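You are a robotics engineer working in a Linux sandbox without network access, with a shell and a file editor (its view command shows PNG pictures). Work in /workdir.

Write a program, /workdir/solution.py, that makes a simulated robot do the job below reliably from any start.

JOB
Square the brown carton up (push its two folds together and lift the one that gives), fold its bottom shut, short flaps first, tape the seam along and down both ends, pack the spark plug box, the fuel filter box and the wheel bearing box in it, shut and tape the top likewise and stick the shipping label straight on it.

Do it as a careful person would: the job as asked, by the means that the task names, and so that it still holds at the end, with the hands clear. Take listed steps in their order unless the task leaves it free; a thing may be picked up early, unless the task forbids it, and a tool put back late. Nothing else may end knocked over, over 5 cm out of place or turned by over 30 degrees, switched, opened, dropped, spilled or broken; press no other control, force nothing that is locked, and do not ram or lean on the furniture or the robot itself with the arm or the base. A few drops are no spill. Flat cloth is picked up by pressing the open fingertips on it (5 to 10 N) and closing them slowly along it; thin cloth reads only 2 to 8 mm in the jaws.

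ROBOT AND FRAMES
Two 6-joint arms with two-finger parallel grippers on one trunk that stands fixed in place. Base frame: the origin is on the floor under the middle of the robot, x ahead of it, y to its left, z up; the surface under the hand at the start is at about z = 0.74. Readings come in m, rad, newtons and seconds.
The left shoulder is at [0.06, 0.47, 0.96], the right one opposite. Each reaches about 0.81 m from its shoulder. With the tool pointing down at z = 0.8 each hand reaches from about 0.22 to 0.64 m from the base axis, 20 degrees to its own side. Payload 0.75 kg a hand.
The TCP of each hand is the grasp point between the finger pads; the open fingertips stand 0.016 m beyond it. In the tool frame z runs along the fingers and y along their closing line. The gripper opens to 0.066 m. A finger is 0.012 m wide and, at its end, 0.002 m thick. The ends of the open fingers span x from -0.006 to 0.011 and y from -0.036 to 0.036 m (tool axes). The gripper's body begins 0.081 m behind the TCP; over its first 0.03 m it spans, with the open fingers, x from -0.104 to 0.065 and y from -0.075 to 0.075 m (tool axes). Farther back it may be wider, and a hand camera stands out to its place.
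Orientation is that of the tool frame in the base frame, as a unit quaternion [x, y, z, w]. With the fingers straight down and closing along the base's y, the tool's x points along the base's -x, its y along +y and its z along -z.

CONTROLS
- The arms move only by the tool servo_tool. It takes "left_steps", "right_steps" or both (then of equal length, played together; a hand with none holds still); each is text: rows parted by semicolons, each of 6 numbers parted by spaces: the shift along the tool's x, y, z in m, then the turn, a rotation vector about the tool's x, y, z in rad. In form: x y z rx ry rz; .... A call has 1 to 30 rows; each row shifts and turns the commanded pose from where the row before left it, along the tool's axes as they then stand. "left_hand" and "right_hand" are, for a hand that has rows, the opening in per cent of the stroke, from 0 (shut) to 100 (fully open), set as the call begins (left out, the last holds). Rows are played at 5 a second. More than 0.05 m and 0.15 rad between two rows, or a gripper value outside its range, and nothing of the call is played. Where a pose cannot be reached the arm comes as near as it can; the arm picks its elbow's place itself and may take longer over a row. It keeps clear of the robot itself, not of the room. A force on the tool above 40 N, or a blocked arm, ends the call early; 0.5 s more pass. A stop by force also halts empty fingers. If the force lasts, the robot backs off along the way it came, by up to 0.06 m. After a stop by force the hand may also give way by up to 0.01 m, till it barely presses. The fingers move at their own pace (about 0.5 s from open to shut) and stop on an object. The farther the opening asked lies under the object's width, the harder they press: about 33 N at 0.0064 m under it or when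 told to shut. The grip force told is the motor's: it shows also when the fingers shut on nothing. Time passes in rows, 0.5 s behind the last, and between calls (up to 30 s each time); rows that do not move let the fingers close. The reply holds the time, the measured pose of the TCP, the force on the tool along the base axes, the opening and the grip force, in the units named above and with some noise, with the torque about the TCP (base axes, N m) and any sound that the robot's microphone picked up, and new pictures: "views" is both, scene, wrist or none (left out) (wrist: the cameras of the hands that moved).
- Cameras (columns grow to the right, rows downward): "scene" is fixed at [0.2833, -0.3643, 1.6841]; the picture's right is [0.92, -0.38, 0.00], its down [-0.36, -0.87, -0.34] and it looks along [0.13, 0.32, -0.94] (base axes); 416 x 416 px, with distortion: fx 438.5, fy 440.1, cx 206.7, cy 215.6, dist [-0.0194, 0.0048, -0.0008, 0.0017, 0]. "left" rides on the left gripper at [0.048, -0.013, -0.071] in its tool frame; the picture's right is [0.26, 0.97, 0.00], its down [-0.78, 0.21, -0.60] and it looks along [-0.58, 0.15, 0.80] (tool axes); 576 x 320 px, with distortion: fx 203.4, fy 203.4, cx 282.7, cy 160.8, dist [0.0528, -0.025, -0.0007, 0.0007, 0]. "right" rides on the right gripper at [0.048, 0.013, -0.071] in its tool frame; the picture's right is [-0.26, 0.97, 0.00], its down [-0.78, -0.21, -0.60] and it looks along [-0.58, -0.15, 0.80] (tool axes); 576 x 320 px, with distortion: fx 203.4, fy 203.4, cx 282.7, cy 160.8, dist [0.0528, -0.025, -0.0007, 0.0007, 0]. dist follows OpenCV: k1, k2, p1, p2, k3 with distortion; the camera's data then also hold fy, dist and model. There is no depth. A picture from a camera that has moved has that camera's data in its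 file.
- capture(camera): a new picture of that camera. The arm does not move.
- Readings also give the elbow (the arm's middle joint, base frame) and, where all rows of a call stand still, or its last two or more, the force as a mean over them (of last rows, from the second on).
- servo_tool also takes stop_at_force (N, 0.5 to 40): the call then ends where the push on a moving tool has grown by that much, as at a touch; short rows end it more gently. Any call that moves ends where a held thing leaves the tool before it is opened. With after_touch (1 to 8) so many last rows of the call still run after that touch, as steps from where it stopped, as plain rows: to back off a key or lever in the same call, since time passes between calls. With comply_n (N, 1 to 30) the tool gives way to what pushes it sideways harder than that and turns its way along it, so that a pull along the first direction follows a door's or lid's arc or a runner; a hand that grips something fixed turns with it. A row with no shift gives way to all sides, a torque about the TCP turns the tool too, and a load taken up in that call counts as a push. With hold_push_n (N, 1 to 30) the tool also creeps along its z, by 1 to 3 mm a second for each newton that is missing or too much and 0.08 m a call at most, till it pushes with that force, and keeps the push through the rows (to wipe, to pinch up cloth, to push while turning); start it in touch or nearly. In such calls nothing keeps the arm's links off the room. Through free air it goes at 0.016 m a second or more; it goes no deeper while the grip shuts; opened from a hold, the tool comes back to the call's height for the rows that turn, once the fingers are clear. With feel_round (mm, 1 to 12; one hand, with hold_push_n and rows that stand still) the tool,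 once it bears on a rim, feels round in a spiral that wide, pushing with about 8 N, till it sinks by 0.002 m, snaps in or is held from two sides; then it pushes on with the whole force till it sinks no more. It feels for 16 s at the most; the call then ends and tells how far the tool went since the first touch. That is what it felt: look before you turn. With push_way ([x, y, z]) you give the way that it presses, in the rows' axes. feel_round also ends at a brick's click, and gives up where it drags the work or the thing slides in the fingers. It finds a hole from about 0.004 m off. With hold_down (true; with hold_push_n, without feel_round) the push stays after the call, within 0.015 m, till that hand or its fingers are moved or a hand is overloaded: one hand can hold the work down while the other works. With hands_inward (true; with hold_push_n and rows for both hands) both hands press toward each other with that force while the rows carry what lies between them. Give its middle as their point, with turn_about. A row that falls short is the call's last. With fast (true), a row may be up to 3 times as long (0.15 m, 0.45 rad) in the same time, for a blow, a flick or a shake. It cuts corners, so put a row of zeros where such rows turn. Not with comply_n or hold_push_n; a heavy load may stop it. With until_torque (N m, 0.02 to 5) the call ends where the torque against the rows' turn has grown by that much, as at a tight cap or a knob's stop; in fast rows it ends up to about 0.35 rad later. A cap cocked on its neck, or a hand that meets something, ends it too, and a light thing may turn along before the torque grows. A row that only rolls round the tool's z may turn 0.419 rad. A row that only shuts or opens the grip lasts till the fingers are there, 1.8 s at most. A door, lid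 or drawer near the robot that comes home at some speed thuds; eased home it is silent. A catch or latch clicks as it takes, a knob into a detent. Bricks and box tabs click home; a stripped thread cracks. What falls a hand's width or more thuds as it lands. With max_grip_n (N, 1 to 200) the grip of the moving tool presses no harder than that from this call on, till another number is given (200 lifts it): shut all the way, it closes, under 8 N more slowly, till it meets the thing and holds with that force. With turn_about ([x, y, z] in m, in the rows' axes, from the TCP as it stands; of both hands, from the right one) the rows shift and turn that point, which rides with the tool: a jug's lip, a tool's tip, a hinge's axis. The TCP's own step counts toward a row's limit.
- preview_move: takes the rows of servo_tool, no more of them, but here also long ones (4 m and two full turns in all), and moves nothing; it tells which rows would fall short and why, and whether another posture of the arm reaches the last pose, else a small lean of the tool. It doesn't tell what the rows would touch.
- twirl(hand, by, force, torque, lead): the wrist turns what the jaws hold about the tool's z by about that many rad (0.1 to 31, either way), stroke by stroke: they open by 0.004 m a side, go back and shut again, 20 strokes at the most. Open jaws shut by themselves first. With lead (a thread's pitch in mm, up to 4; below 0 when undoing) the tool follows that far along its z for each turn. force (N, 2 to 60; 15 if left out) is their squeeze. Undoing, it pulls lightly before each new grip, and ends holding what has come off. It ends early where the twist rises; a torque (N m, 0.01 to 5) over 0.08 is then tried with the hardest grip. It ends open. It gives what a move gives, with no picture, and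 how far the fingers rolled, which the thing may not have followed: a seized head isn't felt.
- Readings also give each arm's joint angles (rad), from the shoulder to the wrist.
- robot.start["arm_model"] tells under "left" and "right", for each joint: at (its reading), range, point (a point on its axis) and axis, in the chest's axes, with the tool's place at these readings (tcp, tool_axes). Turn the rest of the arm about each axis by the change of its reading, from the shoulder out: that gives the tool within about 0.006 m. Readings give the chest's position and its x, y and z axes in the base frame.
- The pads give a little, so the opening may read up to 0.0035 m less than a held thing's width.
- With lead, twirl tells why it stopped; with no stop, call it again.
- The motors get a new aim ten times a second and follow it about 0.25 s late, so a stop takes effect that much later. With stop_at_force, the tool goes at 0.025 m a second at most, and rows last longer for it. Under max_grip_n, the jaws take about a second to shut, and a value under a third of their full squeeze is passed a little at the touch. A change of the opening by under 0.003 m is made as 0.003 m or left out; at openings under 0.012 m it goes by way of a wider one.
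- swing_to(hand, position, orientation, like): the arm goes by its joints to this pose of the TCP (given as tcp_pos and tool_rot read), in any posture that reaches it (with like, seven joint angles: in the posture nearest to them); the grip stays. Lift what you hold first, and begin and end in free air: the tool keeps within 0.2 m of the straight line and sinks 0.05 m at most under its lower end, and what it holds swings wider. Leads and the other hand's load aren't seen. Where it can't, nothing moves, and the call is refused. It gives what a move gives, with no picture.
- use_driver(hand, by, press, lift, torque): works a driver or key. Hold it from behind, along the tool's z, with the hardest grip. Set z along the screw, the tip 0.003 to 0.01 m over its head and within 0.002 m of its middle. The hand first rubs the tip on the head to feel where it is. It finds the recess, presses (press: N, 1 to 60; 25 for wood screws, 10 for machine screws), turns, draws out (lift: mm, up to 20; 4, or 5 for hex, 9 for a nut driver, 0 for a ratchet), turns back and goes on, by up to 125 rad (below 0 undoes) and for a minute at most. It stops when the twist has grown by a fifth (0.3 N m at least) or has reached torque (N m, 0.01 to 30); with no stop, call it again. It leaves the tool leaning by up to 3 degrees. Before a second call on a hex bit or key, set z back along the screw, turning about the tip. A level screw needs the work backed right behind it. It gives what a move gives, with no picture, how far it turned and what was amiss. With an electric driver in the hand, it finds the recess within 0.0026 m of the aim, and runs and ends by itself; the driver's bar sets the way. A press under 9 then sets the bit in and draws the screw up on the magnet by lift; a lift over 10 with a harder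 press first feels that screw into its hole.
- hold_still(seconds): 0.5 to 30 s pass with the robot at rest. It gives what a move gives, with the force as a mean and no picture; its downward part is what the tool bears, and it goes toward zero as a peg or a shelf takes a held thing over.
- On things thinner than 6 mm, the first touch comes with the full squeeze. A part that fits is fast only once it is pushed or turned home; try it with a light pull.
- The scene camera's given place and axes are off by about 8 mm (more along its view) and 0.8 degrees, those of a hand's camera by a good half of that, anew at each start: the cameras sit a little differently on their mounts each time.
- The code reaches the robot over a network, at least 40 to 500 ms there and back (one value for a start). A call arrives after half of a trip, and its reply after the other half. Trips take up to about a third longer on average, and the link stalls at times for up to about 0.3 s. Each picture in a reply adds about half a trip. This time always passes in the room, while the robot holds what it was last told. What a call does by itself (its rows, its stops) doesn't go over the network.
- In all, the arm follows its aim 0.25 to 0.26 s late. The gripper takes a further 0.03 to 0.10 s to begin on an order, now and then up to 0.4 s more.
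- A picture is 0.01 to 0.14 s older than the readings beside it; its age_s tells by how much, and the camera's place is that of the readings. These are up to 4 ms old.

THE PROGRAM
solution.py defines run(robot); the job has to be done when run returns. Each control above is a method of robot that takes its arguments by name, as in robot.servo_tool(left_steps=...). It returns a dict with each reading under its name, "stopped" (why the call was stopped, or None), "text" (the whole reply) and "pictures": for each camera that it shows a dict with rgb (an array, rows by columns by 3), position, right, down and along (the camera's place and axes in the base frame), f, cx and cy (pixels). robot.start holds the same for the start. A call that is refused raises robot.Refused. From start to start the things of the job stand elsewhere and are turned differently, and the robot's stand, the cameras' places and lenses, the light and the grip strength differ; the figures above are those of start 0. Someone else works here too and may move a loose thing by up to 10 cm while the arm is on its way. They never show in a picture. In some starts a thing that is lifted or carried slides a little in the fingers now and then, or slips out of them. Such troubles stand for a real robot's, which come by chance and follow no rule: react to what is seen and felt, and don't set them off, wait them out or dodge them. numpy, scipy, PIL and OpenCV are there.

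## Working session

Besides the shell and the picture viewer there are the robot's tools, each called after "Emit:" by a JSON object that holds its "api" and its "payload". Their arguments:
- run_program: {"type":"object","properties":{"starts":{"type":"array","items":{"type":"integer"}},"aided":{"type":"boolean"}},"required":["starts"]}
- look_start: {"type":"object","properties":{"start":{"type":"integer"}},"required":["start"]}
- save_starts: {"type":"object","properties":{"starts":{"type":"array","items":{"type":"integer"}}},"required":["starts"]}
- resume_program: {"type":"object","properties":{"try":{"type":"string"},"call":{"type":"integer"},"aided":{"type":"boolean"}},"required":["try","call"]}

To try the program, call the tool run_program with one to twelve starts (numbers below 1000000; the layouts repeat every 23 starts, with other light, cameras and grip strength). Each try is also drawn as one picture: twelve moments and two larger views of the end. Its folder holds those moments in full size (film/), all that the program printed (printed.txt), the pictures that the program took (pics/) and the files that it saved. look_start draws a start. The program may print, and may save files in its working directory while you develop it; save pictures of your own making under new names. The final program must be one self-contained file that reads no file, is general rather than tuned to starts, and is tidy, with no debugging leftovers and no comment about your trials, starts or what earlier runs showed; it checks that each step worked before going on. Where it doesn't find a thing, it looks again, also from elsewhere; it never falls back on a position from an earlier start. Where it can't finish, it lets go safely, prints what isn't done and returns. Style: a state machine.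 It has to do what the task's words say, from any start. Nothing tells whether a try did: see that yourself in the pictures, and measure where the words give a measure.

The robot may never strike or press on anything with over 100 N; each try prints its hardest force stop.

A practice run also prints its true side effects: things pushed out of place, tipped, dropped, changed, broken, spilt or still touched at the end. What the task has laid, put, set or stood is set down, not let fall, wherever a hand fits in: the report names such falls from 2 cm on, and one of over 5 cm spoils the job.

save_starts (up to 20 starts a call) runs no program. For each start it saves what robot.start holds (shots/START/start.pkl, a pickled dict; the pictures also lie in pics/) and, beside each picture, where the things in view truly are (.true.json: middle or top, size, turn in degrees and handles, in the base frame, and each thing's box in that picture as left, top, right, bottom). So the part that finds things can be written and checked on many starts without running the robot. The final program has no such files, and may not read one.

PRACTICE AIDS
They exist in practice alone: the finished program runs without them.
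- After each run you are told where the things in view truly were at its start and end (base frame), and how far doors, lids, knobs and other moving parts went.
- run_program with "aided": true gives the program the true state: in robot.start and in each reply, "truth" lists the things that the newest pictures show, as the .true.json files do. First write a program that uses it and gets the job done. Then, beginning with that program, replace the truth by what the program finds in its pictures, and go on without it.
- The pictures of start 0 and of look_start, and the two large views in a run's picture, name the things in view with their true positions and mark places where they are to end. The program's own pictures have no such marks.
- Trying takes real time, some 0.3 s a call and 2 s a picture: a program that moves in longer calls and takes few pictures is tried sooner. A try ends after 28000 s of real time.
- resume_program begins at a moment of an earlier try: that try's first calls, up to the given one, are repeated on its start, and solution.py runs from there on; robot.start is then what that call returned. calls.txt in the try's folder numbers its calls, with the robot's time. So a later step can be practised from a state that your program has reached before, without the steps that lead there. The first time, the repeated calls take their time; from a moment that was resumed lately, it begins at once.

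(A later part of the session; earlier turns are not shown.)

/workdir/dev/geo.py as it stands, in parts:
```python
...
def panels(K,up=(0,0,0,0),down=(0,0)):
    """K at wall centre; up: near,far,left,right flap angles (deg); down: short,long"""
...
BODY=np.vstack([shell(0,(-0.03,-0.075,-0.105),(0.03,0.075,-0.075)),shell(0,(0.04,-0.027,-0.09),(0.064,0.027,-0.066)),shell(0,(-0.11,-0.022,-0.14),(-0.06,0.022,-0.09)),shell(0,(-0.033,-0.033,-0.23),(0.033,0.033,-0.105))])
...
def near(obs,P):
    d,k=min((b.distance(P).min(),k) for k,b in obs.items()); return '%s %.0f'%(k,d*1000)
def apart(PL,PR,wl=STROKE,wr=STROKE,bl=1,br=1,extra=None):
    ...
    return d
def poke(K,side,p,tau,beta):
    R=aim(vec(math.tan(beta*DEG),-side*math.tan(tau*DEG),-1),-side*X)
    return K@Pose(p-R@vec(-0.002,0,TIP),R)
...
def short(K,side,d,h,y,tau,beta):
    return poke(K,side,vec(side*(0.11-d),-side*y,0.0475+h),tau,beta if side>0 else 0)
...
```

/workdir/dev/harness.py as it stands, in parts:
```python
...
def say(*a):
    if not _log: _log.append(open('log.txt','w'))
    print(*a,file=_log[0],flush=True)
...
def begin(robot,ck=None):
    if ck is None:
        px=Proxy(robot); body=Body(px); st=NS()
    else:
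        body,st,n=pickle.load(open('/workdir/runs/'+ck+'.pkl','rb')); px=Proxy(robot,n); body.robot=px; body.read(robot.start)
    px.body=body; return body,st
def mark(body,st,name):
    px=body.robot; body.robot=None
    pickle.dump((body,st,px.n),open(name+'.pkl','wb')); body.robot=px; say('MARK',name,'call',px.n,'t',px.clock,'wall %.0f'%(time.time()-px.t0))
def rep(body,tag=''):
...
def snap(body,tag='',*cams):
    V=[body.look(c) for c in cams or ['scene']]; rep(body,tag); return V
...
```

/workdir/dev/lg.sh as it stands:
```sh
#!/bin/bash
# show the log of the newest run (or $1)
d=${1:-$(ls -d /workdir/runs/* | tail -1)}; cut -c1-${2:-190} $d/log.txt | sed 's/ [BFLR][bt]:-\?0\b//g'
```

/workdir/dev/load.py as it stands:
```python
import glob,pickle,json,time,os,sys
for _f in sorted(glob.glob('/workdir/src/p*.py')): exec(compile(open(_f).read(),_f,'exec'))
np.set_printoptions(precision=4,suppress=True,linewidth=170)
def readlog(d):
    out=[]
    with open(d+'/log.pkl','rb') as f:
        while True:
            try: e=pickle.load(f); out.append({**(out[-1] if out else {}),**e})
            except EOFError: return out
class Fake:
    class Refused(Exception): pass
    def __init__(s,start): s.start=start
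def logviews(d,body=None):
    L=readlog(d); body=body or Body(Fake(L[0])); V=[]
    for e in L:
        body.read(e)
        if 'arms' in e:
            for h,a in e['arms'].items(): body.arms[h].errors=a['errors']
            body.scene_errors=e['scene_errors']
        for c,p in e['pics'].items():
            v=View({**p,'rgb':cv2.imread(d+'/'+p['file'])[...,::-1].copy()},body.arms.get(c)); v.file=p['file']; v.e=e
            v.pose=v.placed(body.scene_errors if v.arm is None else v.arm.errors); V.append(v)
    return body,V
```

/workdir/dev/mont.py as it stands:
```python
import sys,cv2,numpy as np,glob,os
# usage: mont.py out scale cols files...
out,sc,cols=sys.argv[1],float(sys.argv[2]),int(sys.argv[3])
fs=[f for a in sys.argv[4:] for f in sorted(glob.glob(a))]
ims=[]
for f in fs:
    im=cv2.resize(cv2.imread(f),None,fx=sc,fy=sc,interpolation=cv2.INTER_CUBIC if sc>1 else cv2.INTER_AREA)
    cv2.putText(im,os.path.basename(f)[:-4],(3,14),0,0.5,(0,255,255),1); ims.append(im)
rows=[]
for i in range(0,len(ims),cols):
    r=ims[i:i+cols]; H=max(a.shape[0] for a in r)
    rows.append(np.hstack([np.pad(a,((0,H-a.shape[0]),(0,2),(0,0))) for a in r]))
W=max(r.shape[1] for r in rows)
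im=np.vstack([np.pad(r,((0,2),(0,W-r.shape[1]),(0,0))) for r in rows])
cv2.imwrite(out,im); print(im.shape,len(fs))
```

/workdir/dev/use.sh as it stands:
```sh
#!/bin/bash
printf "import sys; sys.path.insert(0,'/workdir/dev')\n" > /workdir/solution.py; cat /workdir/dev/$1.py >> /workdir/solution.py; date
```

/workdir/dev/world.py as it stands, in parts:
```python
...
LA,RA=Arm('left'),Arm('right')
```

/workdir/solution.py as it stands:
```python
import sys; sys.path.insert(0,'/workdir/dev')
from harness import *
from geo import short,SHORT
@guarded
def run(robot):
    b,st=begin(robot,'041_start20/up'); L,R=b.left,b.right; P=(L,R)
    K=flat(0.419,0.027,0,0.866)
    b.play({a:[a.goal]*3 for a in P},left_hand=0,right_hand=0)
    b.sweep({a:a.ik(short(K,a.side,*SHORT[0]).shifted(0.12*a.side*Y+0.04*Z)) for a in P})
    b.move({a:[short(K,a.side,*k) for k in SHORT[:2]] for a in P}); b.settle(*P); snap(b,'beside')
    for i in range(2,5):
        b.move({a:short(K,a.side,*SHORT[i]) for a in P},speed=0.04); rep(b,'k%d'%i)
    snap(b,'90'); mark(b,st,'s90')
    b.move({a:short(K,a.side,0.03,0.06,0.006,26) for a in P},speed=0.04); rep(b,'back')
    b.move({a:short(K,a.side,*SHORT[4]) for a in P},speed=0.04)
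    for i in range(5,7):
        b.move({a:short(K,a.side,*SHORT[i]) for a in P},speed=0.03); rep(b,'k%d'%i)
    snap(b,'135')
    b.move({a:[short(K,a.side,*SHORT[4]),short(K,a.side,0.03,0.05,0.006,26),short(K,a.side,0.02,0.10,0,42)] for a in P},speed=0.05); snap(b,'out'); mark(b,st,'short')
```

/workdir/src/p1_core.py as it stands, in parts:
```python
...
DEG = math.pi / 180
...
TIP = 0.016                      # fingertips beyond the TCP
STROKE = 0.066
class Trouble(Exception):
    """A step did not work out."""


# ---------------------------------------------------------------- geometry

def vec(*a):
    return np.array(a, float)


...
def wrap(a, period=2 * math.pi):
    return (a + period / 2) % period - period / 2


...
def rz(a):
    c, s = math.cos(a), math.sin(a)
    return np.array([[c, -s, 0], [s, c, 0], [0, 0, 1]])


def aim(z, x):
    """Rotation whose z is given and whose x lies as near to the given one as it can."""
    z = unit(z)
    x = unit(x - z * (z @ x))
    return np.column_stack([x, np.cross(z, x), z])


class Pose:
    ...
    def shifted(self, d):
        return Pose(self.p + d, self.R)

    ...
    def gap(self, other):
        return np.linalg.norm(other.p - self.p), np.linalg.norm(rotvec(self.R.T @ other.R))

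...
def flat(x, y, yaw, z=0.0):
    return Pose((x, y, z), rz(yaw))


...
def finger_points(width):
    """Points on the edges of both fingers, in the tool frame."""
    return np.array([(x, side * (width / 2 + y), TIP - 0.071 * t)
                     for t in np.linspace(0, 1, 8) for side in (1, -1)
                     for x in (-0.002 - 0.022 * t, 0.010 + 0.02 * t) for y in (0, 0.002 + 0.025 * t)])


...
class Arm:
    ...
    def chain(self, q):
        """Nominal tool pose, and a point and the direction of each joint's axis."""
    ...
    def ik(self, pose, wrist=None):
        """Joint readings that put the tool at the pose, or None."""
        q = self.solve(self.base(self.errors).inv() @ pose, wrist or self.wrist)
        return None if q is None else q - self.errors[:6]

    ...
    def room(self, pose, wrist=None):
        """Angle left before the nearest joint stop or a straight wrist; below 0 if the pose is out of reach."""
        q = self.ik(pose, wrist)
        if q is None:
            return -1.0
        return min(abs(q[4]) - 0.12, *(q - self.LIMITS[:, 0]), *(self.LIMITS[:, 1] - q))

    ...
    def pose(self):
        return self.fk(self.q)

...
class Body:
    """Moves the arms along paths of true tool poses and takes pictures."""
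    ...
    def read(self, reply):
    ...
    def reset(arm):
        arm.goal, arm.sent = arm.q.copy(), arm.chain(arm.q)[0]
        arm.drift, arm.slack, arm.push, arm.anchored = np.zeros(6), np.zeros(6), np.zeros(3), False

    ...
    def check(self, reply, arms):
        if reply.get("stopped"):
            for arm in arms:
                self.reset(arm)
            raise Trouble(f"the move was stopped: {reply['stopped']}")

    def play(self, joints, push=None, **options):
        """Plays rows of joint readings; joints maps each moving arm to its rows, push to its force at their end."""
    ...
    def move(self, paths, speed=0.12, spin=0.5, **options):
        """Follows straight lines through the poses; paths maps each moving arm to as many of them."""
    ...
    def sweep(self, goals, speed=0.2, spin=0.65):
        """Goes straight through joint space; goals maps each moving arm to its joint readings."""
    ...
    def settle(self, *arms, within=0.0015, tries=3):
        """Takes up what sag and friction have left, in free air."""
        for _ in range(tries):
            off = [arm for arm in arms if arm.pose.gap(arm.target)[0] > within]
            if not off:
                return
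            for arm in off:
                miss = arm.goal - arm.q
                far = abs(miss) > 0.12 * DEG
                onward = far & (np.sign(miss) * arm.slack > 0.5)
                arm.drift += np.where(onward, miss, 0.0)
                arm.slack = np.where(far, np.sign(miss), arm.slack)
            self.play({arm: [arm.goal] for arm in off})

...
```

```bash
cd /workdir && python3 - <<'EOF'
s=open('dev/geo.py').read()
s=s[:s.index('def poke')]+'''def short(K,side,d,h,y,tau,beta,width=STROKE):
    """inner fingertip d inside the hinge, h above it"""
    R=aim(vec(math.tan(beta*DEG) if side>0 else 0,-side*math.tan(tau*DEG),-1),side*Y)
    inner=-np.sign(R[0,1])*side
    return K@Pose(vec(side*(0.11-d),-side*y,0.0475+h)-R@vec(-0.002,inner*width/2,TIP),R)
SHORT=[(-0.02,0.09,0,52,25),(-0.02,0.055,0.0,46,22),(0.02,0.052,0.0,38,16),(0.04,0.04,0.01,32,12),(0.04,0.0,0.035,28,12),(0.036,-0.028,0.04,27,12)]
if __name__=='__main__':
    K=flat(0.419,0.027,0,0.866)
    for k in SHORT+[(0.01,-0.028,0.04,27,10,0.02)]:
        a=max(0,math.degrees(math.atan2(k[0],k[1]))); O=panels(K,(a,a,0,0)); P={s:short(K,s,*k) for s in (1,-1)}; w=k[5] if len(k)>5 else STROKE
        print(k,'a %.0f'%a,[(near(O,P[r.side]@BODY),near({n:O[n] for n in ('leftF','rightF')},P[r.side]@finger_points(w)),round(r.room(P[r.side])/DEG)) for r in (LA,RA)],'apart %.0f'%(1000*apart(P[1],P[-1],w,w)))
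'''
open('dev/geo.py','w').write(s)
EOF
cd dev && python3 geo.py; cd ..;  cat > dev/e17.py <<'EOF'
from harness import *
from geo import short,SHORT
@guarded
def run(robot):
    b,st=begin(robot,'041_start20/up'); L,R=b.left,b.right; P=(L,R)
    K=flat(0.419,0.027,0,0.866)
    b.sweep({a:a.ik(short(K,a.side,*SHORT[0]).shifted(0.12*a.side*Y+0.03*Z)) for a in P})
    b.move({a:[short(K,a.side,*k) for k in SHORT[:2]] for a in P}); b.settle(*P); snap(b,'beside')
    for i,F in ((2,vec(-2.5,0,0)),(3,vec(-2,0,-2)),(4,vec(0,0,-3.5)),(5,vec(2,0,-2.5))):
        b.move({a:short(K,a.side,*SHORT[i]) for a in P},speed=0.04,push={a:F*vec(a.side,1,1) for a in P}); rep(b,'k%d'%i)
    snap(b,'125'); mark(b,st,'s125')
    for w in (0.05,0.035,0.022,0.012):
        b.move({a:[short(K,a.side,w/2+0.001,-0.028,0.04,27,10,w)]*2 for a in P},speed=0.03,left_hand=w/STROKE*100,right_hand=w/STROKE*100,max_grip_n=15,push={a:-1*Z for a in P}); rep(b,'w %.3f'%w)
    snap(b,'pinched')
    b.play({a:[a.goal]*4 for a in P},left_hand=100,right_hand=100,max_grip_n=200,push={a:0*Z for a in P}); rep(b,'open')
    b.move({a:[short(K,a.side,0.034,0.0,0.035,28,12),short(K,a.side,0.034,0.04,0.01,32,12),short(K,a.side,0.02,0.10,0,50,20)] for a in P},speed=0.05); snap(b,'out'); mark(b,st,'short')
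EOF
dev/use.sh e17
```

```text
(-0.02, 0.09, 0, 52, 25) a 0 [('leftF 28', 'leftF 20', 30), ('rightF 40', 'rightF 28', 24)] apart 181
(-0.02, 0.055, 0.0, 46, 22) a 0 [('leftF 6', 'leftF 3', 27), ('rightF 19', 'rightF 3', 24)] apart 173
(0.02, 0.052, 0.0, 38, 16) a 21 [('leftF 14', 'leftF 7', 31), ('rightF 13', 'rightF 11', 36)] apart 100
(0.04, 0.04, 0.01, 32, 12) a 45 [('leftF 4', 'leftF 21', 29), ('rightF 3', 'rightF 21', 43)] apart 48
(0.04, 0.0, 0.035, 28, 12) a 90 [('leftF 3', 'rightF 40', 21), ('rightF 2', 'leftF 40', 38)] apart 32
(0.036, -0.028, 0.04, 27, 12) a 128 [('leftF 9', 'rightF 40', 18), ('rightF 8', 'leftF 40', 35)] apart 40
(0.01, -0.028, 0.04, 27, 10, 0.02) a 160 [('leftF 8', 'rightF 40', 15), ('rightF 8', 'leftF 40', 35)] apart 50
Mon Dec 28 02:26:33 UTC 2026
```

```bash
cd /workdir && sed -i 's/^SHORT=.*/SHORT=[(-0.02,0.09,0.01,52,25),(-0.02,0.055,0.01,44,22),(0.02,0.052,0.01,38,16),(0.04,0.04,0.022,32,12),(0.04,0.0,0.043,28,12),(0.036,-0.028,0.043,27,12)]/' dev/geo.py
```

```text
(no output)
```

Emit:
{"api": "resume_program", "payload": {"try": "041_start20", "call": 117, "aided": true}}

```text
start 20: the program ran to its end; ended at 201 s after 14 calls; force stops 0; side effects: pk carton right is still touched; pk carton left is still touched; pk carton left bottom is still touched; pk carton right bottom is still touched; picture: runs/043_start20/film.png
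truly, at the start (base frame, m): brown carton middle [0.465, 0.105, 0.742], turned -90.0 degrees; spark plug box middle [0.355, -0.325, 0.759], turned -90.0 degrees; brown carton inside top [0.42, 0.105, 0.818], turned -90.0 degrees; fuel filter box middle [0.43, -0.35, 0.763], turned -90.0 degrees; wheel bearing box middle [0.435, -0.24, 0.758], turned -90.0 degrees; shipping label middle [0.56, -0.315, 0.821], turned -90.0 degrees; spares board middle [0.48, -0.295, 0.743], turned -90.0 degrees; label feeder middle [0.586, -0.315, 0.783], turned -90.0 degrees; brown carton left bottom flap middle [0.38, 0.14, 0.748], turned to 0.0 degrees (shut 90.0, open 0.0); brown carton front bottom flap middle [0.376, 0.105, 0.742], turned to 0.0 degrees (shut 90.0, open 0.0); brown carton left wall middle [0.465, 0.14, 0.748], turned to 2.0 degrees (shut 90.0, open 0.0); brown carton back bottom flap middle [0.376, -0.045, 0.751], turned to 0.0 degrees (shut 90.0, open 0.0); brown carton back wall middle [0.465, -0.045, 0.751], turned to 178.0 degrees (shut 90.0, open 0.0); brown carton right bottom flap middle [0.38, -0.08, 0.744], turned to -0.0 degrees (shut 90.0, open 0.0); brown carton left top flap middle [0.55, 0.14, 0.748], turned to 0.0 degrees (shut 90.0, open 0.0); brown carton front top flap middle [0.554, 0.105, 0.742], turned to 0.0 degrees (shut 90.0, open 0.0)
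truly, at the end (base frame, m): brown carton middle [0.415, 0.104, 0.868], turned -177.0 degrees; brown carton inside top [0.418, 0.027, 0.913], turned -177.0 degrees; brown carton left bottom flap middle [0.518, 0.033, 0.879], turned to 166.8 degrees (shut 90.0, open 0.0); brown carton left wall middle [0.527, 0.033, 0.87], turned to 86.9 degrees (shut 90.0, open 0.0); brown carton right bottom flap middle [0.323, 0.021, 0.881], turned to 148.7 degrees (shut 90.0, open 0.0); brown carton right wall middle [0.303, 0.021, 0.866], turned to 86.9 degrees (shut 90.0, open 0.0); brown carton left top flap middle [0.528, 0.033, 0.785], turned to 0.0 degrees (shut 90.0, open 0.0); brown carton back wall middle [0.415, -0.05, 0.868], turned to 93.1 degrees (shut 90.0, open 0.0); brown carton right top flap middle [0.304, 0.021, 0.781], turned to 0.1 degrees (shut 90.0, open 0.0); brown carton front bottom flap middle [0.413, 0.105, 0.957], turned to -1.4 degrees (shut 90.0, open 0.0); brown carton back bottom flap middle [0.414, -0.05, 0.957], turned to 0.0 degrees (shut 90.0, open 0.0); brown carton front top flap middle [0.416, 0.103, 0.779], turned to 0.6 degrees (shut 90.0, open 0.0); carton leaflet middle [0.785, -0.03, 0.873], turned -90.0 degrees; spares board middle [0.48, -0.295, 0.743], turned -90.0 degrees; red tape gun middle [0.479, 0.34, 0.775], turned 0.0 degrees; tape gun board middle [0.48, 0.34, 0.743], turned -90.0 degrees
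truly, parts that move: brown carton left bottom flap turns from 90 (shut) to 0 (open) degrees: 0 at the start, 0 to 166.8 on the way, 166.8 at the end; brown carton front bottom flap turns from 90 (shut) to 0 (open) degrees: 0 at the start, -1.4 to 0.1 on the way, -1.4 at the end; brown carton left wall turns from 90 (shut) to 0 (open) degrees: 2 at the start, 2 to 94.1 on the way, 86.9 at the end; brown carton back bottom flap turns from 90 (shut) to 0 (open) degrees: 0 at the start, -3.4 to 0 on the way, 0 at the end; brown carton back wall turns from 90 (shut) to 0 (open) degrees: 178 at the start, 85.9 to 178 on the way, 93.1 at the end; brown carton right bottom flap turns from 90 (shut) to 0 (open) degrees: -0 at the start, -0 to 148.7 on the way, 148.7 at the end; brown carton left top flap turns from 90 (shut) to 0 (open) degrees: 0 at the start, 0 to 0 on the way, 0 at the end; brown carton front top flap turns from 90 (shut) to 0 (open) degrees: 0 at the start, -1.6 to 2 on the way, 0.6 at the end
```

```bash
cd /workdir && dev/lg.sh "" 200; d=$(ls -d runs/* | tail -1); python3 dev/mont.py v/a.png 0.8 5 "$d/p*scene.png"
```

```text
123 beside l e[0, -3, 13] F[13, -8, 26] w65 r e[-1, 0, -1] F[1, 3, -4] w66 |  Bt:2 Bw:90 Ft:-2 Lb:2 Lw:90 Rw:90 C[0.419, 0.102, 0.866] y-180 t90
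124 k2 l e[-2, 1, -18] F[18, -11, 4] w65 r e[-1, -2, -3] F[-11, -9, -2] w66 |  Bb:-1 Bw:86 Ft:2 Lb:51 Lw:94 Rw:94 C[0.42, 0.105, 0.866] y-176 t90
125 k3 l e[9, 12, -14] F[-3, 11, 6] w65 r e[-2, -2, -3] F[-12, -12, 2] w65 |  Bb:-3 Bw:86 Fb:-1 Ft:2 Lb:65 Lw:94 Rw:94 C[0.424, 0.11, 0.866] y-178 t90
126 k4 l e[-5, 5, -30] F[-17, 15, 0] w66 r e[4, -4, -1] F[-5, -12, 3] w66 |  Bb:-1 Bw:88 Fb:-1 Ft:2 Lb:120 Lw:92 Rw:92 C[0.427, 0.103, 0.866] y179 t90
127 k5 l e[-7, 6, -32] F[-2, 0, 3] w66 r e[2, -3, -2] F[3, 0, 6] w66 |  Bb:-1 Bw:88 Fb:-1 Ft:2 Lb:134 Lw:92 Rw:92 C[0.427, 0.104, 0.866] y179 t90
128 125 l e[-7, 6, -32] F[-2, 0, 3] w66 r e[2, -3, -2] F[3, 0, 6] w66 |  Bb:-1 Bw:88 Fb:-1 Ft:2 Lw:92 Rw:92 C[0.427, 0.104, 0.866] y179 t90
MARK s125 call 128 t 195.6 wall 19
129 w 0.050 l e[-10, 2, -31] F[-20, 17, -3] w51 r e[3, -4, -1] F[9, 11, 0] w52 |  Bw:86 Fb:-1 Lw:94 Rw:94 C[0.418, 0.102, 0.873] y-179 t91
130 w 0.035 l e[-7, 4, -34] F[-3, 4, 0] w35 r e[4, -3, 2] F[8, 10, 2] w35 |  Bt:1 Bw:87 Fb:-1 Lw:93 Rw:93 C[0.409, 0.103, 0.868] y-177 t90
  #131 stopped in row 2 (right hand): the held thing left the tool; the commanded pose is now the measured one
,w)]*2 for a in P},speed=0.03,left_hand=w/STROKE*100,right_hand=w/STROKE*100,max_grip_n=15,push={a:-1*Z for a in P}); rep(b,'w %.3f'%w)
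    ~~~~~~^^^^^^^^^^^^^^^^^^^^^^^^^^^^^^^^^^^^^^^^^^^^^^^^^^^^^^^^^^^^^^^^^^^^^^^^^^^^^^^^^^^^^^^^^^^^^^^^^^^^^^^^^^^^^^^^^^^^^^^^^^^^^^^^^^^^^^^^^^^^^^^^^^^^^^^^^^^^^^^^^^^
  File "/workdir/src/p1_core.py", line 400, in move
    self.play(joints, **options)
    ~~~~~~~~~^^^^^^^^^^^^^^^^^^^
  File "/workdir/src/p1_core.py", line 382, in play
    self.check(self.call("servo_tool", views="none", **texts, **options), joints)
    ~~~~~~~~~~^^^^^^^^^^^^^^^^^^^^^^^^^^^^^^^^^^^^^^^^^^^^^^^^^^^^^^^^^^^^^^^^^^^
  File "/workdir/src/p1_core.py", line 359, in check
    raise Trouble(f"the move was stopped: {reply['stopped']}")
load.Trouble: the move was stopped: stopped in row 2 (right hand): the held thing left the tool; the commanded pose is now the measured one

(335, 1005, 3) 3
```

View /workdir/v/a.png

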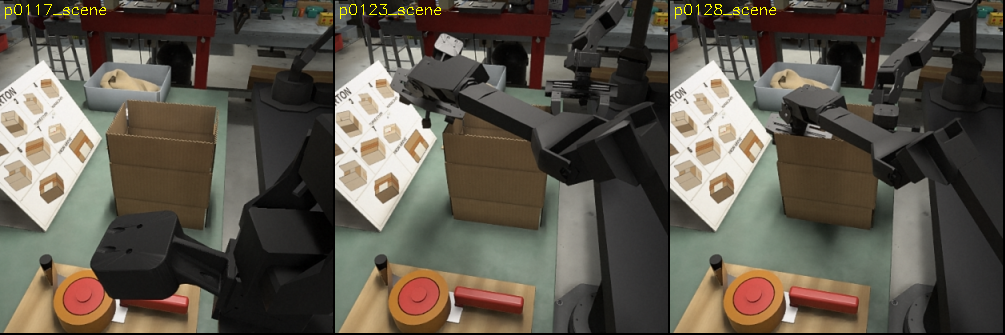

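```bash
cd /workdir && python3 - <<'EOF'
s=open('src/p1_core.py').read()
s=s.replace("""            off = [arm for arm in arms if arm.pose.gap(arm.target)[0] > within]
""","""            off = [arm for arm in arms if arm.pose.gap(arm.target)[0] > within]
            if any(arm.pose.gap(arm.target)[0] > 0.009 for arm in off):
                raise Trouble("a hand is held up by something")
""")
s=s.replace("""        if reply.get("stopped"):
            for arm in arms:
                self.reset(arm)
            raise Trouble""","""        if reply.get("stopped"):
            for arm in arms:
                self.reset(arm)
            raise (Lost if "left the tool" in reply["stopped"] else Trouble)""")
s=s.replace('''    """A step did not work out."""
''','''    """A step did not work out."""


class Lost(Trouble):
    """What the fingers held has left them."""
''')
open('src/p1_core.py','w').write(s)
s=open('dev/geo.py').read()
s=s.replace("SHORT=[(-0.02,0.09,0.01,52,25),(-0.02,0.055,0.01,44,22),(0.02,0.052,0.01,38,16)","SHORT=[(-0.035,0.09,0.01,54,28),(-0.035,0.058,0.01,46,22),(0.012,0.052,0.01,38,16)")
s=s[:s.index("if __name__")]+'''def long_(K,side,x,d,h,tau,skew=0,width=0.0):
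    R=rz(skew*DEG)@aim(vec(0,-side*math.sin(tau*DEG),-math.cos(tau*DEG)),side*Y)
    return K@Pose(vec(x,side*(0.075-d),0.051+h)-R@vec(0.010,0,TIP),R)
if __name__=='__main__':
    K=flat(0.419,0.027,0,0.866)
    for k in SHORT[:2]: print([round(r.room(short(K,r.side,*k))/DEG) for r in (LA,RA)])
    for k in ((-0.02,0.055,50),(0.03,0.045,45),(0.055,0.004,45)):
        a=max(0,math.degrees(math.atan2(k[0],k[1]))); O=panels(K,(90,90,a,a)); P={s:long_(K,s,0,*k) for s in (1,-1)}
        print(k,'a %.0f'%a,[(near(O,P[r.side]@BODY),round(r.room(P[r.side])/DEG)) for r in (LA,RA)],'apart %.0f'%(1000*apart(P[1],P[-1])))
'''
open('dev/geo.py','w').write(s)
EOF
(cd dev && python3 geo.py); cat > dev/e17.py <<'EOF'
from harness import *
from geo import short,SHORT,long_
def where(b):
    t=b.robot.fresh['brown carton']; c=vec(*t['centre']); yaw=wrap(t['yaw']*DEG,math.pi)
    return Pose(c,rz(yaw))@Pose((0,-0.0768,0))
@guarded
def run(robot):
    b,st=begin(robot,'041_start20/up'); L,R=b.left,b.right; P=(L,R)
    K=flat(0.419,0.027,0,0.866)
    b.sweep({a:a.ik(short(K,a.side,*SHORT[0]).shifted(0.12*a.side*Y+0.03*Z)) for a in P})
    b.move({a:[short(K,a.side,*k) for k in SHORT[:2]] for a in P}); rep(b,'beside'); b.settle(*P); snap(b,'beside')
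    for i,F in ((2,vec(-2.5,0,0)),(3,vec(-2,0,-2)),(4,vec(0,0,-3.5)),(5,vec(2,0,-2.5))):
        b.move({a:short(K,a.side,*SHORT[i]) for a in P},speed=0.04,push={a:F*vec(a.side,1,1) for a in P}); rep(b,'k%d'%i)
    snap(b,'125'); mark(b,st,'s125')
    w=0.012
    b.move({a:short(K,a.side,0.031,-0.03,0.043,27,10) for a in P},speed=0.03,push={a:-1*Z for a in P})
    b.play({a:[a.goal]*6 for a in P},left_hand=w/STROKE*100,right_hand=w/STROKE*100,max_grip_n=15)
    snap(b,'pinched')
    b.play({a:[a.goal]*4 for a in P},left_hand=100,right_hand=100,max_grip_n=200,push={a:0*Z for a in P}); rep(b,'open')
    b.move({a:[short(K,a.side,0.031,0.0,0.043,28,12),short(K,a.side,0.031,0.04,0.022,32,12),short(K,a.side,0.02,0.10,0,50,20)] for a in P},speed=0.06); snap(b,'out'); mark(b,st,'short')
    K=where(b); say(K.p,K.yaw/DEG)
    b.move({a:[long_(K,a.side,a.side*0.08,-0.03,0.11,50),long_(K,a.side,0,-0.03,0.10,50),long_(K,a.side,0,-0.025,0.055,50)] for a in P}); b.settle(*P); rep(b,'outside')
    for k,F in (((0.0,0.057,50),(2.5,0)),((0.012,0.056,48),(3,0.5)),((0.03,0.048,45),(2.5,1.5)),((0.048,0.03,45),(1.5,2.5)),((0.055,0.004,45),(0,4))):
        b.move({a:long_(K,a.side,0,*k) for a in P},speed=0.03,push={a:-a.side*F[0]*Y-F[1]*Z for a in P}); rep(b,str(k))
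    snap(b,'shut'); mark(b,st,'shut')
    b.move({a:[long_(K,a.side,0,0.045,0.04,45),long_(K,a.side,0,0.0,0.09,45)] for a in P},speed=0.04,push={a:0*Z for a in P}); snap(b,'let go'); mark(b,st,'ajar')
EOF
dev/use.sh e17
```

```text
[27, 21]
[21, 23]
(-0.02, 0.055, 50) a 0 [('leftF 91', 48), ('rightF 91', 44)] apart 175
(0.03, 0.045, 45) a 34 [('leftF 83', 45), ('rightF 83', 44)] apart 70
(0.055, 0.004, 45) a 86 [('leftF 43', 40), ('rightF 43', 39)] apart 20
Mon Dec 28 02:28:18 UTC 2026
```

Emit:
{"api": "resume_program", "payload": {"try": "041_start20", "call": 117, "aided": true}}

```text
start 20: the program ran to its end; ended at 212 s after 18 calls; force stops 0; side effects: none; picture: runs/044_start20/film.png
truly, at the start (base frame, m): brown carton middle [0.465, 0.105, 0.742], turned -90.0 degrees; spark plug box middle [0.355, -0.325, 0.759], turned -90.0 degrees; brown carton inside top [0.42, 0.105, 0.818], turned -90.0 degrees; fuel filter box middle [0.43, -0.35, 0.763], turned -90.0 degrees; wheel bearing box middle [0.435, -0.24, 0.758], turned -90.0 degrees; shipping label middle [0.56, -0.315, 0.821], turned -90.0 degrees; spares board middle [0.48, -0.295, 0.743], turned -90.0 degrees; label feeder middle [0.586, -0.315, 0.783], turned -90.0 degrees; brown carton left bottom flap middle [0.38, 0.14, 0.748], turned to 0.0 degrees (shut 90.0, open 0.0); brown carton front bottom flap middle [0.376, 0.105, 0.742], turned to 0.0 degrees (shut 90.0, open 0.0); brown carton left wall middle [0.465, 0.14, 0.748], turned to 2.0 degrees (shut 90.0, open 0.0); brown carton back bottom flap middle [0.376, -0.045, 0.751], turned to 0.0 degrees (shut 90.0, open 0.0); brown carton back wall middle [0.465, -0.045, 0.751], turned to 178.0 degrees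 (shut 90.0, open 0.0); brown carton right bottom flap middle [0.38, -0.08, 0.744], turned to -0.0 degrees (shut 90.0, open 0.0); brown carton left top flap middle [0.55, 0.14, 0.748], turned to 0.0 degrees (shut 90.0, open 0.0); brown carton front top flap middle [0.554, 0.105, 0.742], turned to 0.0 degrees (shut 90.0, open 0.0)
truly, at the end (base frame, m): brown carton middle [0.393, 0.106, 0.866], turned -175.0 degrees; shipping label middle [0.56, -0.315, 0.821], turned -90.0 degrees; brown carton front bottom flap middle [0.393, 0.107, 0.955], turned to -0.9 degrees (shut 90.0, open 0.0); brown carton back bottom flap middle [0.398, -0.048, 0.955], turned to -1.3 degrees (shut 90.0, open 0.0); brown carton back wall middle [0.398, -0.048, 0.866], turned to 93.4 degrees (shut 90.0, open 0.0); brown carton left bottom flap middle [0.479, 0.038, 0.939], turned to 47.2 degrees (shut 90.0, open 0.0); brown carton right bottom flap middle [0.318, 0.02, 0.93], turned to 63.6 degrees (shut 90.0, open 0.0); brown carton left wall middle [0.507, 0.039, 0.866], turned to 86.6 degrees (shut 90.0, open 0.0); brown carton right wall middle [0.284, 0.019, 0.866], turned to 86.6 degrees (shut 90.0, open 0.0); brown carton front top flap middle [0.393, 0.105, 0.778], turned to 1.1 degrees (shut 90.0, open 0.0); brown carton back top flap middle [0.398, -0.048, 0.778], turned to -0.7 degrees (shut 90.0, open 0.0); brown carton left top flap middle [0.507, 0.039, 0.782], turned to 0.0 degrees (shut 90.0, open 0.0); brown carton right top flap middle [0.284, 0.019, 0.782], turned to 0.1 degrees (shut 90.0, open 0.0); red tape gun middle [0.479, 0.34, 0.775], turned 0.0 degrees; tape gun board middle [0.48, 0.34, 0.743], turned -90.0 degrees; spares board middle [0.48, -0.295, 0.743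], turned -90.0 degrees
truly, parts that move: brown carton left bottom flap turns from 90 (shut) to 0 (open) degrees: 0 at the start, 0 to 86.4 on the way, 47.2 at the end; brown carton front bottom flap turns from 90 (shut) to 0 (open) degrees: 0 at the start, -8.1 to 0.1 on the way, -0.9 at the end; brown carton left wall turns from 90 (shut) to 0 (open) degrees: 2 at the start, 2 to 102.6 on the way, 86.6 at the end; brown carton back bottom flap turns from 90 (shut) to 0 (open) degrees: 0 at the start, -6.4 to 0 on the way, -1.3 at the end; brown carton back wall turns from 90 (shut) to 0 (open) degrees: 178 at the start, 77.4 to 178 on the way, 93.4 at the end; brown carton right bottom flap turns from 90 (shut) to 0 (open) degrees: -0 at the start, -0 to 102 on the way, 63.6 at the end; brown carton left top flap turns from 90 (shut) to 0 (open) degrees: 0 at the start, 0 to 0 on the way, 0 at the end; brown carton front top flap turns from 90 (shut) to 0 (open) degrees: 0 at the start, 0 to 10.3 on the way, 1.1 at the end
```

```bash
cd /workdir && dev/lg.sh "" 200; d=$(ls -d runs/* | tail -1); python3 dev/mont.py v/a.png 0.8 4 "$d/p*scene.png"
```

```text
119 beside l e[1, -1, 2] F[-18, 12, 0] w66 r e[0, -1, -1] F[-4, -9, -2] w66 |  Bw:90 Lw:90 Rw:90 C[0.419, 0.104, 0.866] y-180 t90
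123 beside l e[0, 1, -1] F[19, -12, 4] w66 r e[0, 0, 0] F[-3, -7, 0] w66 |  Bw:94 Lb:2 Lw:86 Rw:86 C[0.419, 0.104, 0.866] y-180 t90
124 k2 l e[3, 5, -8] F[18, -7, -1] w65 r e[-6, 1, 2] F[-12, -9, -1] w65 |  Bb:-3 Bw:77 Fb:-2 Lb:24 Lw:103 Rb:19 Rw:103 C[0.394, 0.103, 0.866] y-176 t90
125 k3 l e[6, 6, -5] F[-5, 8, 0] w65 r e[-6, 1, 1] F[-12, -9, 0] w66 |  Bb:-2 Bw:86 Fb:-2 Ft:1 Lb:48 Lw:94 Rb:50 Rw:94 C[0.415, 0.106, 0.866] y177 t90
126 k4 l e[12, 10, 16] F[-4, 12, 12] w65 r e[1, 1, 19] F[-8, -15, 12] w66 |  Bb:-3 Bt:-6 Bw:86 Fb:-5 Ft:8 Lb:67 Lw:94 Rb:72 Rw:94 C[0.417, 0.116, 0.866] y176 t90
127 k5 l e[13, 7, 36] F[13, -3, 32] w65 r e[5, 5, 40] F[0, -5, 27] w66 |  Bb:-6 Bt:-8 Bw:86 Fb:-8 Ft:10 Lb:75 Lw:94 Rb:78 Rw:94 C[0.418, 0.12, 0.865] y176 t90
128 125 l e[13, 7, 36] F[13, -3, 32] w65 r e[5, 5, 40] F[0, -5, 27] w66 |  Bb:-6 Bt:-8 Bw:86 Fb:-8 Ft:10 Lb:76 Lw:94 Rb:78 Rw:94 C[0.418, 0.12, 0.865] y176 t90
MARK s125 call 128 t 196.5 wall 21
131 pinched l e[-1, -7, 29] F[8, -9, 23] w13 r e[12, 1, 38] F[4, -3, 16] w13 |  Bb:-3 Bt:-1 Bw:87 Fb:-4 Ft:3 Lb:76 Rb:79 Rw:93 C[0.418, 0.11, 0.866] y176 t90
132 open l e[13, 3, 34] F[14, -8, 21] w64 r e[-4, 5, 26] F[0, 5, 10] w66 |  Bb:-1 Bt:-4 Bw:92 Fb:-1 Ft:6 Lb:86 Rb:102 Rw:88 C[0.42, 0.116, 0.866] y176 t90
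134 out l e[-1, 1, -8] F[16, -10, 3] w66 r e[-1, -1, -1] F[7, 10, -1] w66 |  Bb:-1 Bt:-1 Bw:93 Fb:-1 Ft:1 Lb:47 Lw:87 Rb:64 Rw:87 C[0.393, 0.106, 0.866] y-175 t90
MARK short call 134 t 208.5 wall 36
[0.3997 0.0295 0.866 ] 4.999999999999995
Traceback (most recent call last):
  File "/workdir/dev/harness.py", line 48, in run
    try: f(robot)
         ~^^^^^^^
  File "solution.py", line 23, in run
    b.move({a:[long_(K,a.side,a.side*0.08,-0.03,0.11,50),long_(K,a.side,0,-0.03,0.10,50),long_(K,a.side,0,-0.025,0.055,50)] for a in P}); b.settle(*P); rep(b,'outside')
                                                                                                                                          ~~~~~~~~^^^^
  File "/workdir/src/p1_core.py", line 421, in settle
    raise Trouble("a hand is held up by something")
load.Trouble: a hand is held up by something

(670, 1340, 3) 5
```

View /workdir/v/a.png

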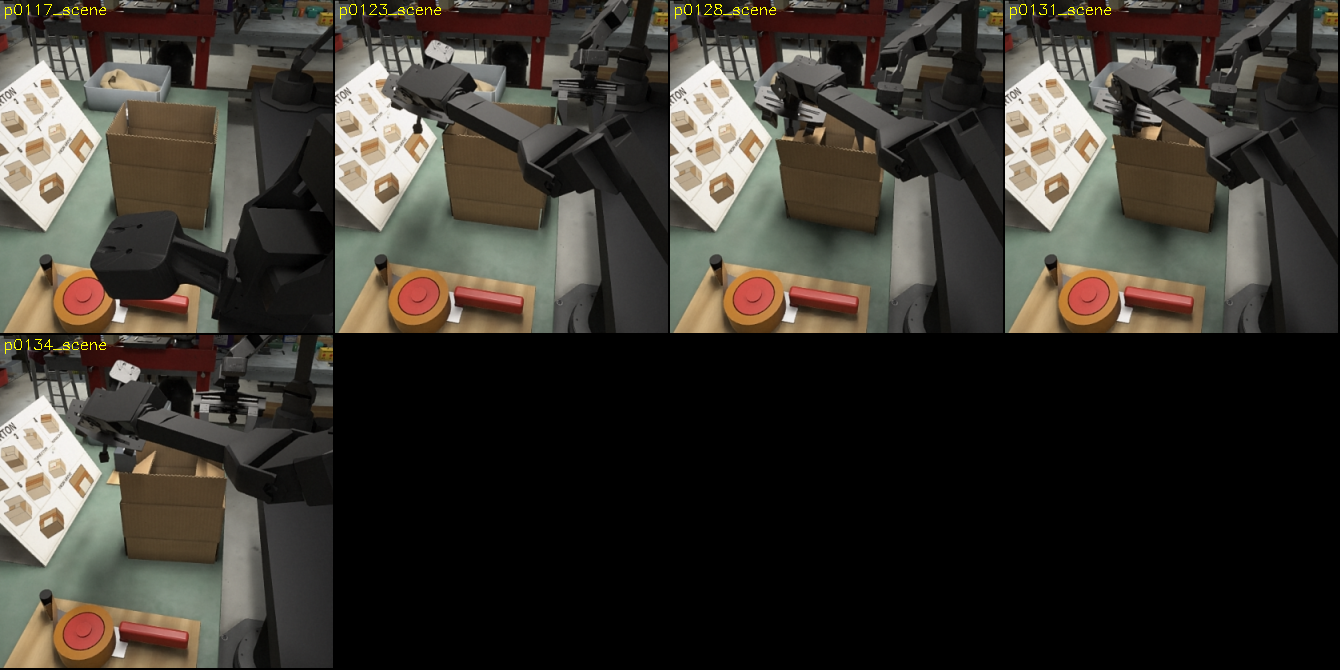

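```bash
cd /workdir && cat > dev/felt.py <<'EOF'
from load import *
def felt(arm,goal,q,push):
    tool,points,axes=arm.chain(q); J=np.cross(axes,tool@(TIP*Z)-points)
    tau=(goal-q)/arm.SOFTNESS+J@push; sig=vec(0.3,1.5,1.2,0.15,0.5,0.05)
    F=np.linalg.lstsq(J/sig[:,None],tau/sig,rcond=None)[0]
    return F,tau
if __name__=='__main__':
  for d in sys.argv[1:]:
    L=readlog(d); b=Body(Fake(L[0]))
    for e in L:
        if 'arms' not in e or e['call']!='servo_tool': continue
        b.read(e); o=''
        for h,a in b.arms.items():
            F,tau=felt(a,e['arms'][h]['goal'],a.q,e['arms'][h]['push']); o+=' %s F%s tau%s'%(h[0],F.round(1),tau.round(1))
        T={t['name']:t for t in e['truth']}
        print(e['n'],o,[T.get('brown carton %s'%n,{}).get('now') for n in ('left bottom flap','right bottom flap','left wall')])
EOF
python3 dev/felt.py runs/042_start20 runs/043_start20 runs/044_start20 | sed 's/  */ /g' | head -42
```

```text
118 l F[-0.6 0.9 1.5] tau[-1.1 -0.6 -0.3 0. 0. -0. ] r F[-0.7 -1.2 4.2] tau[ 1.5 -0.6 -1.7 -0.8 0. 0.2] [None, None, None]
119 l F[ 0.6 -0.5 0.9] tau[ 0. -2. 2.6 0.2 -0.6 -0.1] r F[ 2.5 4.5 -4.1] tau[ 1.2 -0.2 0.4 -1. -1.2 0.1] [0.0, 0.1, 90.2]
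120 l F[ 3.1 -2.3 -1.1] tau[-0.3 -2.3 4.4 -0.1 -1.2 0. ] r F[ 0. -0.3 1.6] tau[ 0.4 2.2 -3.8 -0.5 1.1 0.1] [0.0, 0.1, 90.2]
121 l F[ 3.7 -3. 0.8] tau[-0.6 -2.5 7.4 0.4 -1.7 -0.2] r F[1.1 1.8 0.4] tau[ 0.1 -0.6 0.9 -0.3 -0.6 -0. ] [0.0, 0.1, 90.2]
122 l F[ 0.8 -0.1 0. ] tau[-0.3 -1.7 1.7 -0.1 -0.4 -0. ] r F[ 1. 1.5 -0. ] tau[ 0.1 -0.6 1.6 -0.3 -0.6 -0. ] [0.0, 0.1, 90.2]
123 l F[-0.6 0.7 0.1] tau[ 0. -0.6 -0.7 -0.1 0.2 0. ] r F[ 1. 1.5 -0. ] tau[ 0.1 -0.6 1.6 -0.3 -0.6 -0. ] [0.0, 0.1, 90.2]
125 l F[-11.9 8.6 4.2] tau[ 1.4 3. -7.8 0.3 3.8 0. ] r F[ 2.9 -2.4 0.2] tau[-2.1 0.4 -0.8 -0.5 0.4 -0. ] [18.0, 13.4, 89.6]
126 l F[-6.9 3. 0.2] tau[ 1.8 4. -4.9 0.3 2.4 0. ] r F[ 4.6 1. -2.4] tau[-1.8 1.1 1.8 -0.7 -0.3 0.2] [35.9, 30.3, 91.2]
127 l F[ 0.6 -3.7 -6.1] tau[ 1.3 5.8 -0.4 0.2 0.3 0. ] r F[ 1.7 6.2 -10.3] tau[ 0.6 2.7 4.9 0.8 -1.2 -0. ] [65.0, 74.7, 91.4]
129 l F[-1.1 1.7 3.6] tau[-0.3 1.4 -5.1 0.2 0.8 -0. ] r F[ 2.2 4.2 -0.9] tau[ 0.2 -1.3 2.2 -0.1 -1.4 0. ] [32.2, 37.2, 85.8]
130 l F[-8.2 6.4 -2.8] tau[ 1. 5.5 -1.4 0.1 3. -0. ] r F[-2.5 -2.6 -5.4] tau[0.6 2.1 4.9 0.4 0.7 0. ] [55.2, 77.1, 87.1]
131 l F[ 1.4 -4.7 -9.5] tau[1.3 8.7 0.1 0.2 0.4 0.1] r F[-2.1 1.5 -5.1] tau[ 1.4 1.5 2.6 0.8 -0.2 -0. ] [61.3, 100.4, 87.4]
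132 l F[ 0.6 -2.1 -9. ] tau[ 0.2 10.6 -1. 0.2 1.1 -0.1] r F[-1.4 1.4 -5.1] tau[ 1.2 0.6 5.5 0.5 -0.6 0. ] [94.3, 120.6, 87.9]
134 l F[-4.3 4.6 4. ] tau[-0.2 2.2 -6.9 0.2 1.9 -0. ] r F[ 0.8 3. -0. ] tau[ 0.1 -1.8 3.6 0.5 -1.4 0. ] [51.7, 63.1, 86.8]
118 l F[-3. 2.6 5.8] tau[-0.6 -0.9 1.3 0.9 0.6 -0.2] r F[ 3.4 10. -4.9] tau[ 0.8 -0.7 0.9 0.1 -1.9 0. ] [0.0, 0.1, 90.2]
119 l F[-2.1 1.3 -1.7] tau[-0.1 2.4 6.3 0.3 0.5 -0.3] r F[ 0.1 -1.2 -6.7] tau[ 0.2 1.1 -0.5 -1.2 -0.1 0.3] [0.1, 2.1, 90.2]
120 l F[ 4. -3.5 -4.4] tau[-0.1 1.9 6.3 -0.1 -0.8 -0.4] r F[ 1.9 4.8 -0.2] tau[-0.1 -0. -0.1 0.3 -0.9 -0.1] [1.2, 2.9, 90.2]
121 l F[-6.3 6. -6.9] tau[-0.1 2.4 3.2 -1.1 1.8 -0.2] r F[ 2.3 5.5 -0.4] tau[-0.1 -0.6 0.5 0.3 -1.3 -0.1] [1.2, 3.1, 90.2]
122 l F[ -0.8 1.8 -10.8] tau[-0.1 3. 2.9 -1.7 0.9 -0.1] r F[2. 4.2 1.7] tau[-0.4 -0.6 0.5 0.5 -0.9 -0.2] [2.3, 3.0, 90.2]
124 l F[-4.6 2.6 6. ] tau[ 1.1 -5.4 -3.9 0.2 0.3 0.5] r F[3.4 2.8 3.9] tau[-1.3 0.2 -2.8 0.4 -0.5 -0.3] [51.0, None, 94.1]
125 l F[-5.7 -2.9 4.1] tau[ 4.1 -3. -2.2 1.2 0.4 0.7] r F[3.8 3.5 0.4] tau[-1.2 1.5 -2.5 0. -0.6 -0.3] [65.0, None, 94.0]
126 l F[ 1.2 -0.2 9.3] tau[-0.1 -6.8 -6. 0.1 -0.9 0.5] r F[-1.9 1.2 -0.7] tau[ 1.1 3.2 -1.9 0.5 0.8 -0.2] [119.8, None, 92.3]
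127 l F[ 7. -4. 8.4] tau[-1.1 -9.1 -5.1 -0.2 -2.6 0.5] r F[-3.8 -0.5 2.4] tau[ 1.4 2.1 -1.8 0.9 1.2 -0.1] [134.2, None, 92.3]
129 l F[10.8 -8.1 5.5] tau[ -1. -10.6 -2.2 -0.3 -3.9 0.6] r F[-2.1 0.6 4.2] tau[ 0.6 2.1 -2.9 1.1 1. -0.1] [None, None, 93.7]
130 l F[ 0.8 1.2 11.8] tau[ -0.4 -11.5 -4.5 -0. -1.3 0.5] r F[-3.2 -1.4 2.4] tau[ 0.9 3.5 -3.6 0.7 1.7 -0.1] [None, None, 93.2]
131 l F[ 5.8 -4.2 9.1] tau[ -0.3 -11.8 -3.1 -0. -2.8 0.5] r F[-3.4 -5.2 5.5] tau[-0.2 4. -5.2 0.7 2.7 -0.1] [None, None, 86.9]
118 l F[-1.6 1.4 4.6] tau[-0.4 -0.5 0.9 0.8 0.4 -0.1] r F[ 4.8 14. -1.9] tau[ 0.8 -0.7 -0.7 0.8 -2.2 -0.1] [0.0, 0.1, 90.2]
119 l F[-2.9 2.5 3. ] tau[-0.4 -0.9 4.3 0.7 0.1 -0.2] r F[ 1.5 4.8 -3.2] tau[ 0.3 0.2 -0.7 -0.2 -1. -0. ] [0.1, 0.1, 90.2]
120 l F[ 5.1 -3.9 0.3] tau[-0.4 -1.2 5.7 0.4 -1.6 -0.1] r F[ 1.4 4.9 -3.1] tau[ 0.3 0.2 -0. -0.2 -1. -0. ] [0.9, 0.1, 89.2]
121 l F[ 3.2 -2.5 -3.7] tau[ 0.1 -0.4 2. -0.5 -0.7 0.1] r F[ 1.4 4.9 -3.1] tau[ 0.3 0.2 -0. -0.2 -1. -0. ] [1.3, 0.1, 87.5]
122 l F[-3.8 3. 1.5] tau[ 0.1 0.7 -2.8 0.1 1. -0. ] r F[ 1.3 4.7 -3.2] tau[ 0.3 0.2 0.3 -0.2 -1. -0. ] [2.1, 0.1, 86.3]
124 l F[-4.2 -0.6 1.1] tau[ 2.5 -1.3 -4. 0.2 0.8 0.2] r F[ 7. 2.9 -5.7] tau[-2.4 1.8 -2.2 -1.2 -1.2 0.1] [24.1, 18.7, 102.6]
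125 l F[-7.4 1.8 -1.2] tau[ 2.9 0.4 -1.5 0.1 1.7 0.1] r F[ 6.6 3.5 -7.6] tau[-2. 2.6 -1.8 -1.4 -1. 0.1] [48.1, 50.2, 94.5]
126 l F[ 1.9 -8.7 -13.3] tau[ 3.3 7.7 4.2 0.1 0.1 -0. ] r F[ 4.3 10.4 -16.8] tau[ 0.3 10.4 2.8 -0.4 -0.5 -0. ] [66.7, 72.0, 93.8]
127 l F[ 4.3 -8.5 -21.8] tau[ 2.4 15.3 3.1 -0.8 1.3 0. ] r F[ 0. 7.7 -24.4] tau[ 1.6 18.5 4.6 -0.1 2.2 0.2] [75.4, 77.5, 93.7]
129 l F[ 3.9 -7.6 -21.1] tau[ 2.2 17. -1.6 -1.2 1.7 0.1] r F[ 0.3 9.4 -22.5] tau[ 1.7 18.9 2.9 0.4 2.2 0.2] [76.1, 78.2, 93.6]
130 l F[ 5.2 -3.3 -20.2] tau[-0.3 10.3 4.4 -2.1 0.8 -0.1] r F[ -2.5 4.8 -21.6] tau[ 2.4 17.8 1.2 -0.1 3.2 0.2] [76.3, 79.3, 93.0]
132 l F[ -4.9 -0. -18.4] tau[ 2.8 10.2 7.1 -0.9 2.6 -0.3] r F[ 4.1 4.7 -13. ] tau[-1.5 12.7 -1.2 -0.3 1.4 -0.1] [86.4, 102.0, None]
133 l F[-4.7 4.5 2.4] tau[ 0. -0.4 -6.7 -0.2 1.4 0.1] r F[ 1.4 2.1 -1. ] tau[-0.1 0.4 -1.6 -0.1 -0.4 0.1] [47.2, 63.6, None]
135 l F[-2.8 3.2 2.8] tau[ 0.1 -0.3 -7.4 -0.3 1. 0.1] r F[ 1.5 2.1 -2.9] tau[ 0.2 -0. -0.9 -0.3 -0.7 0. ] [47.2, 63.6, 86.6]
```

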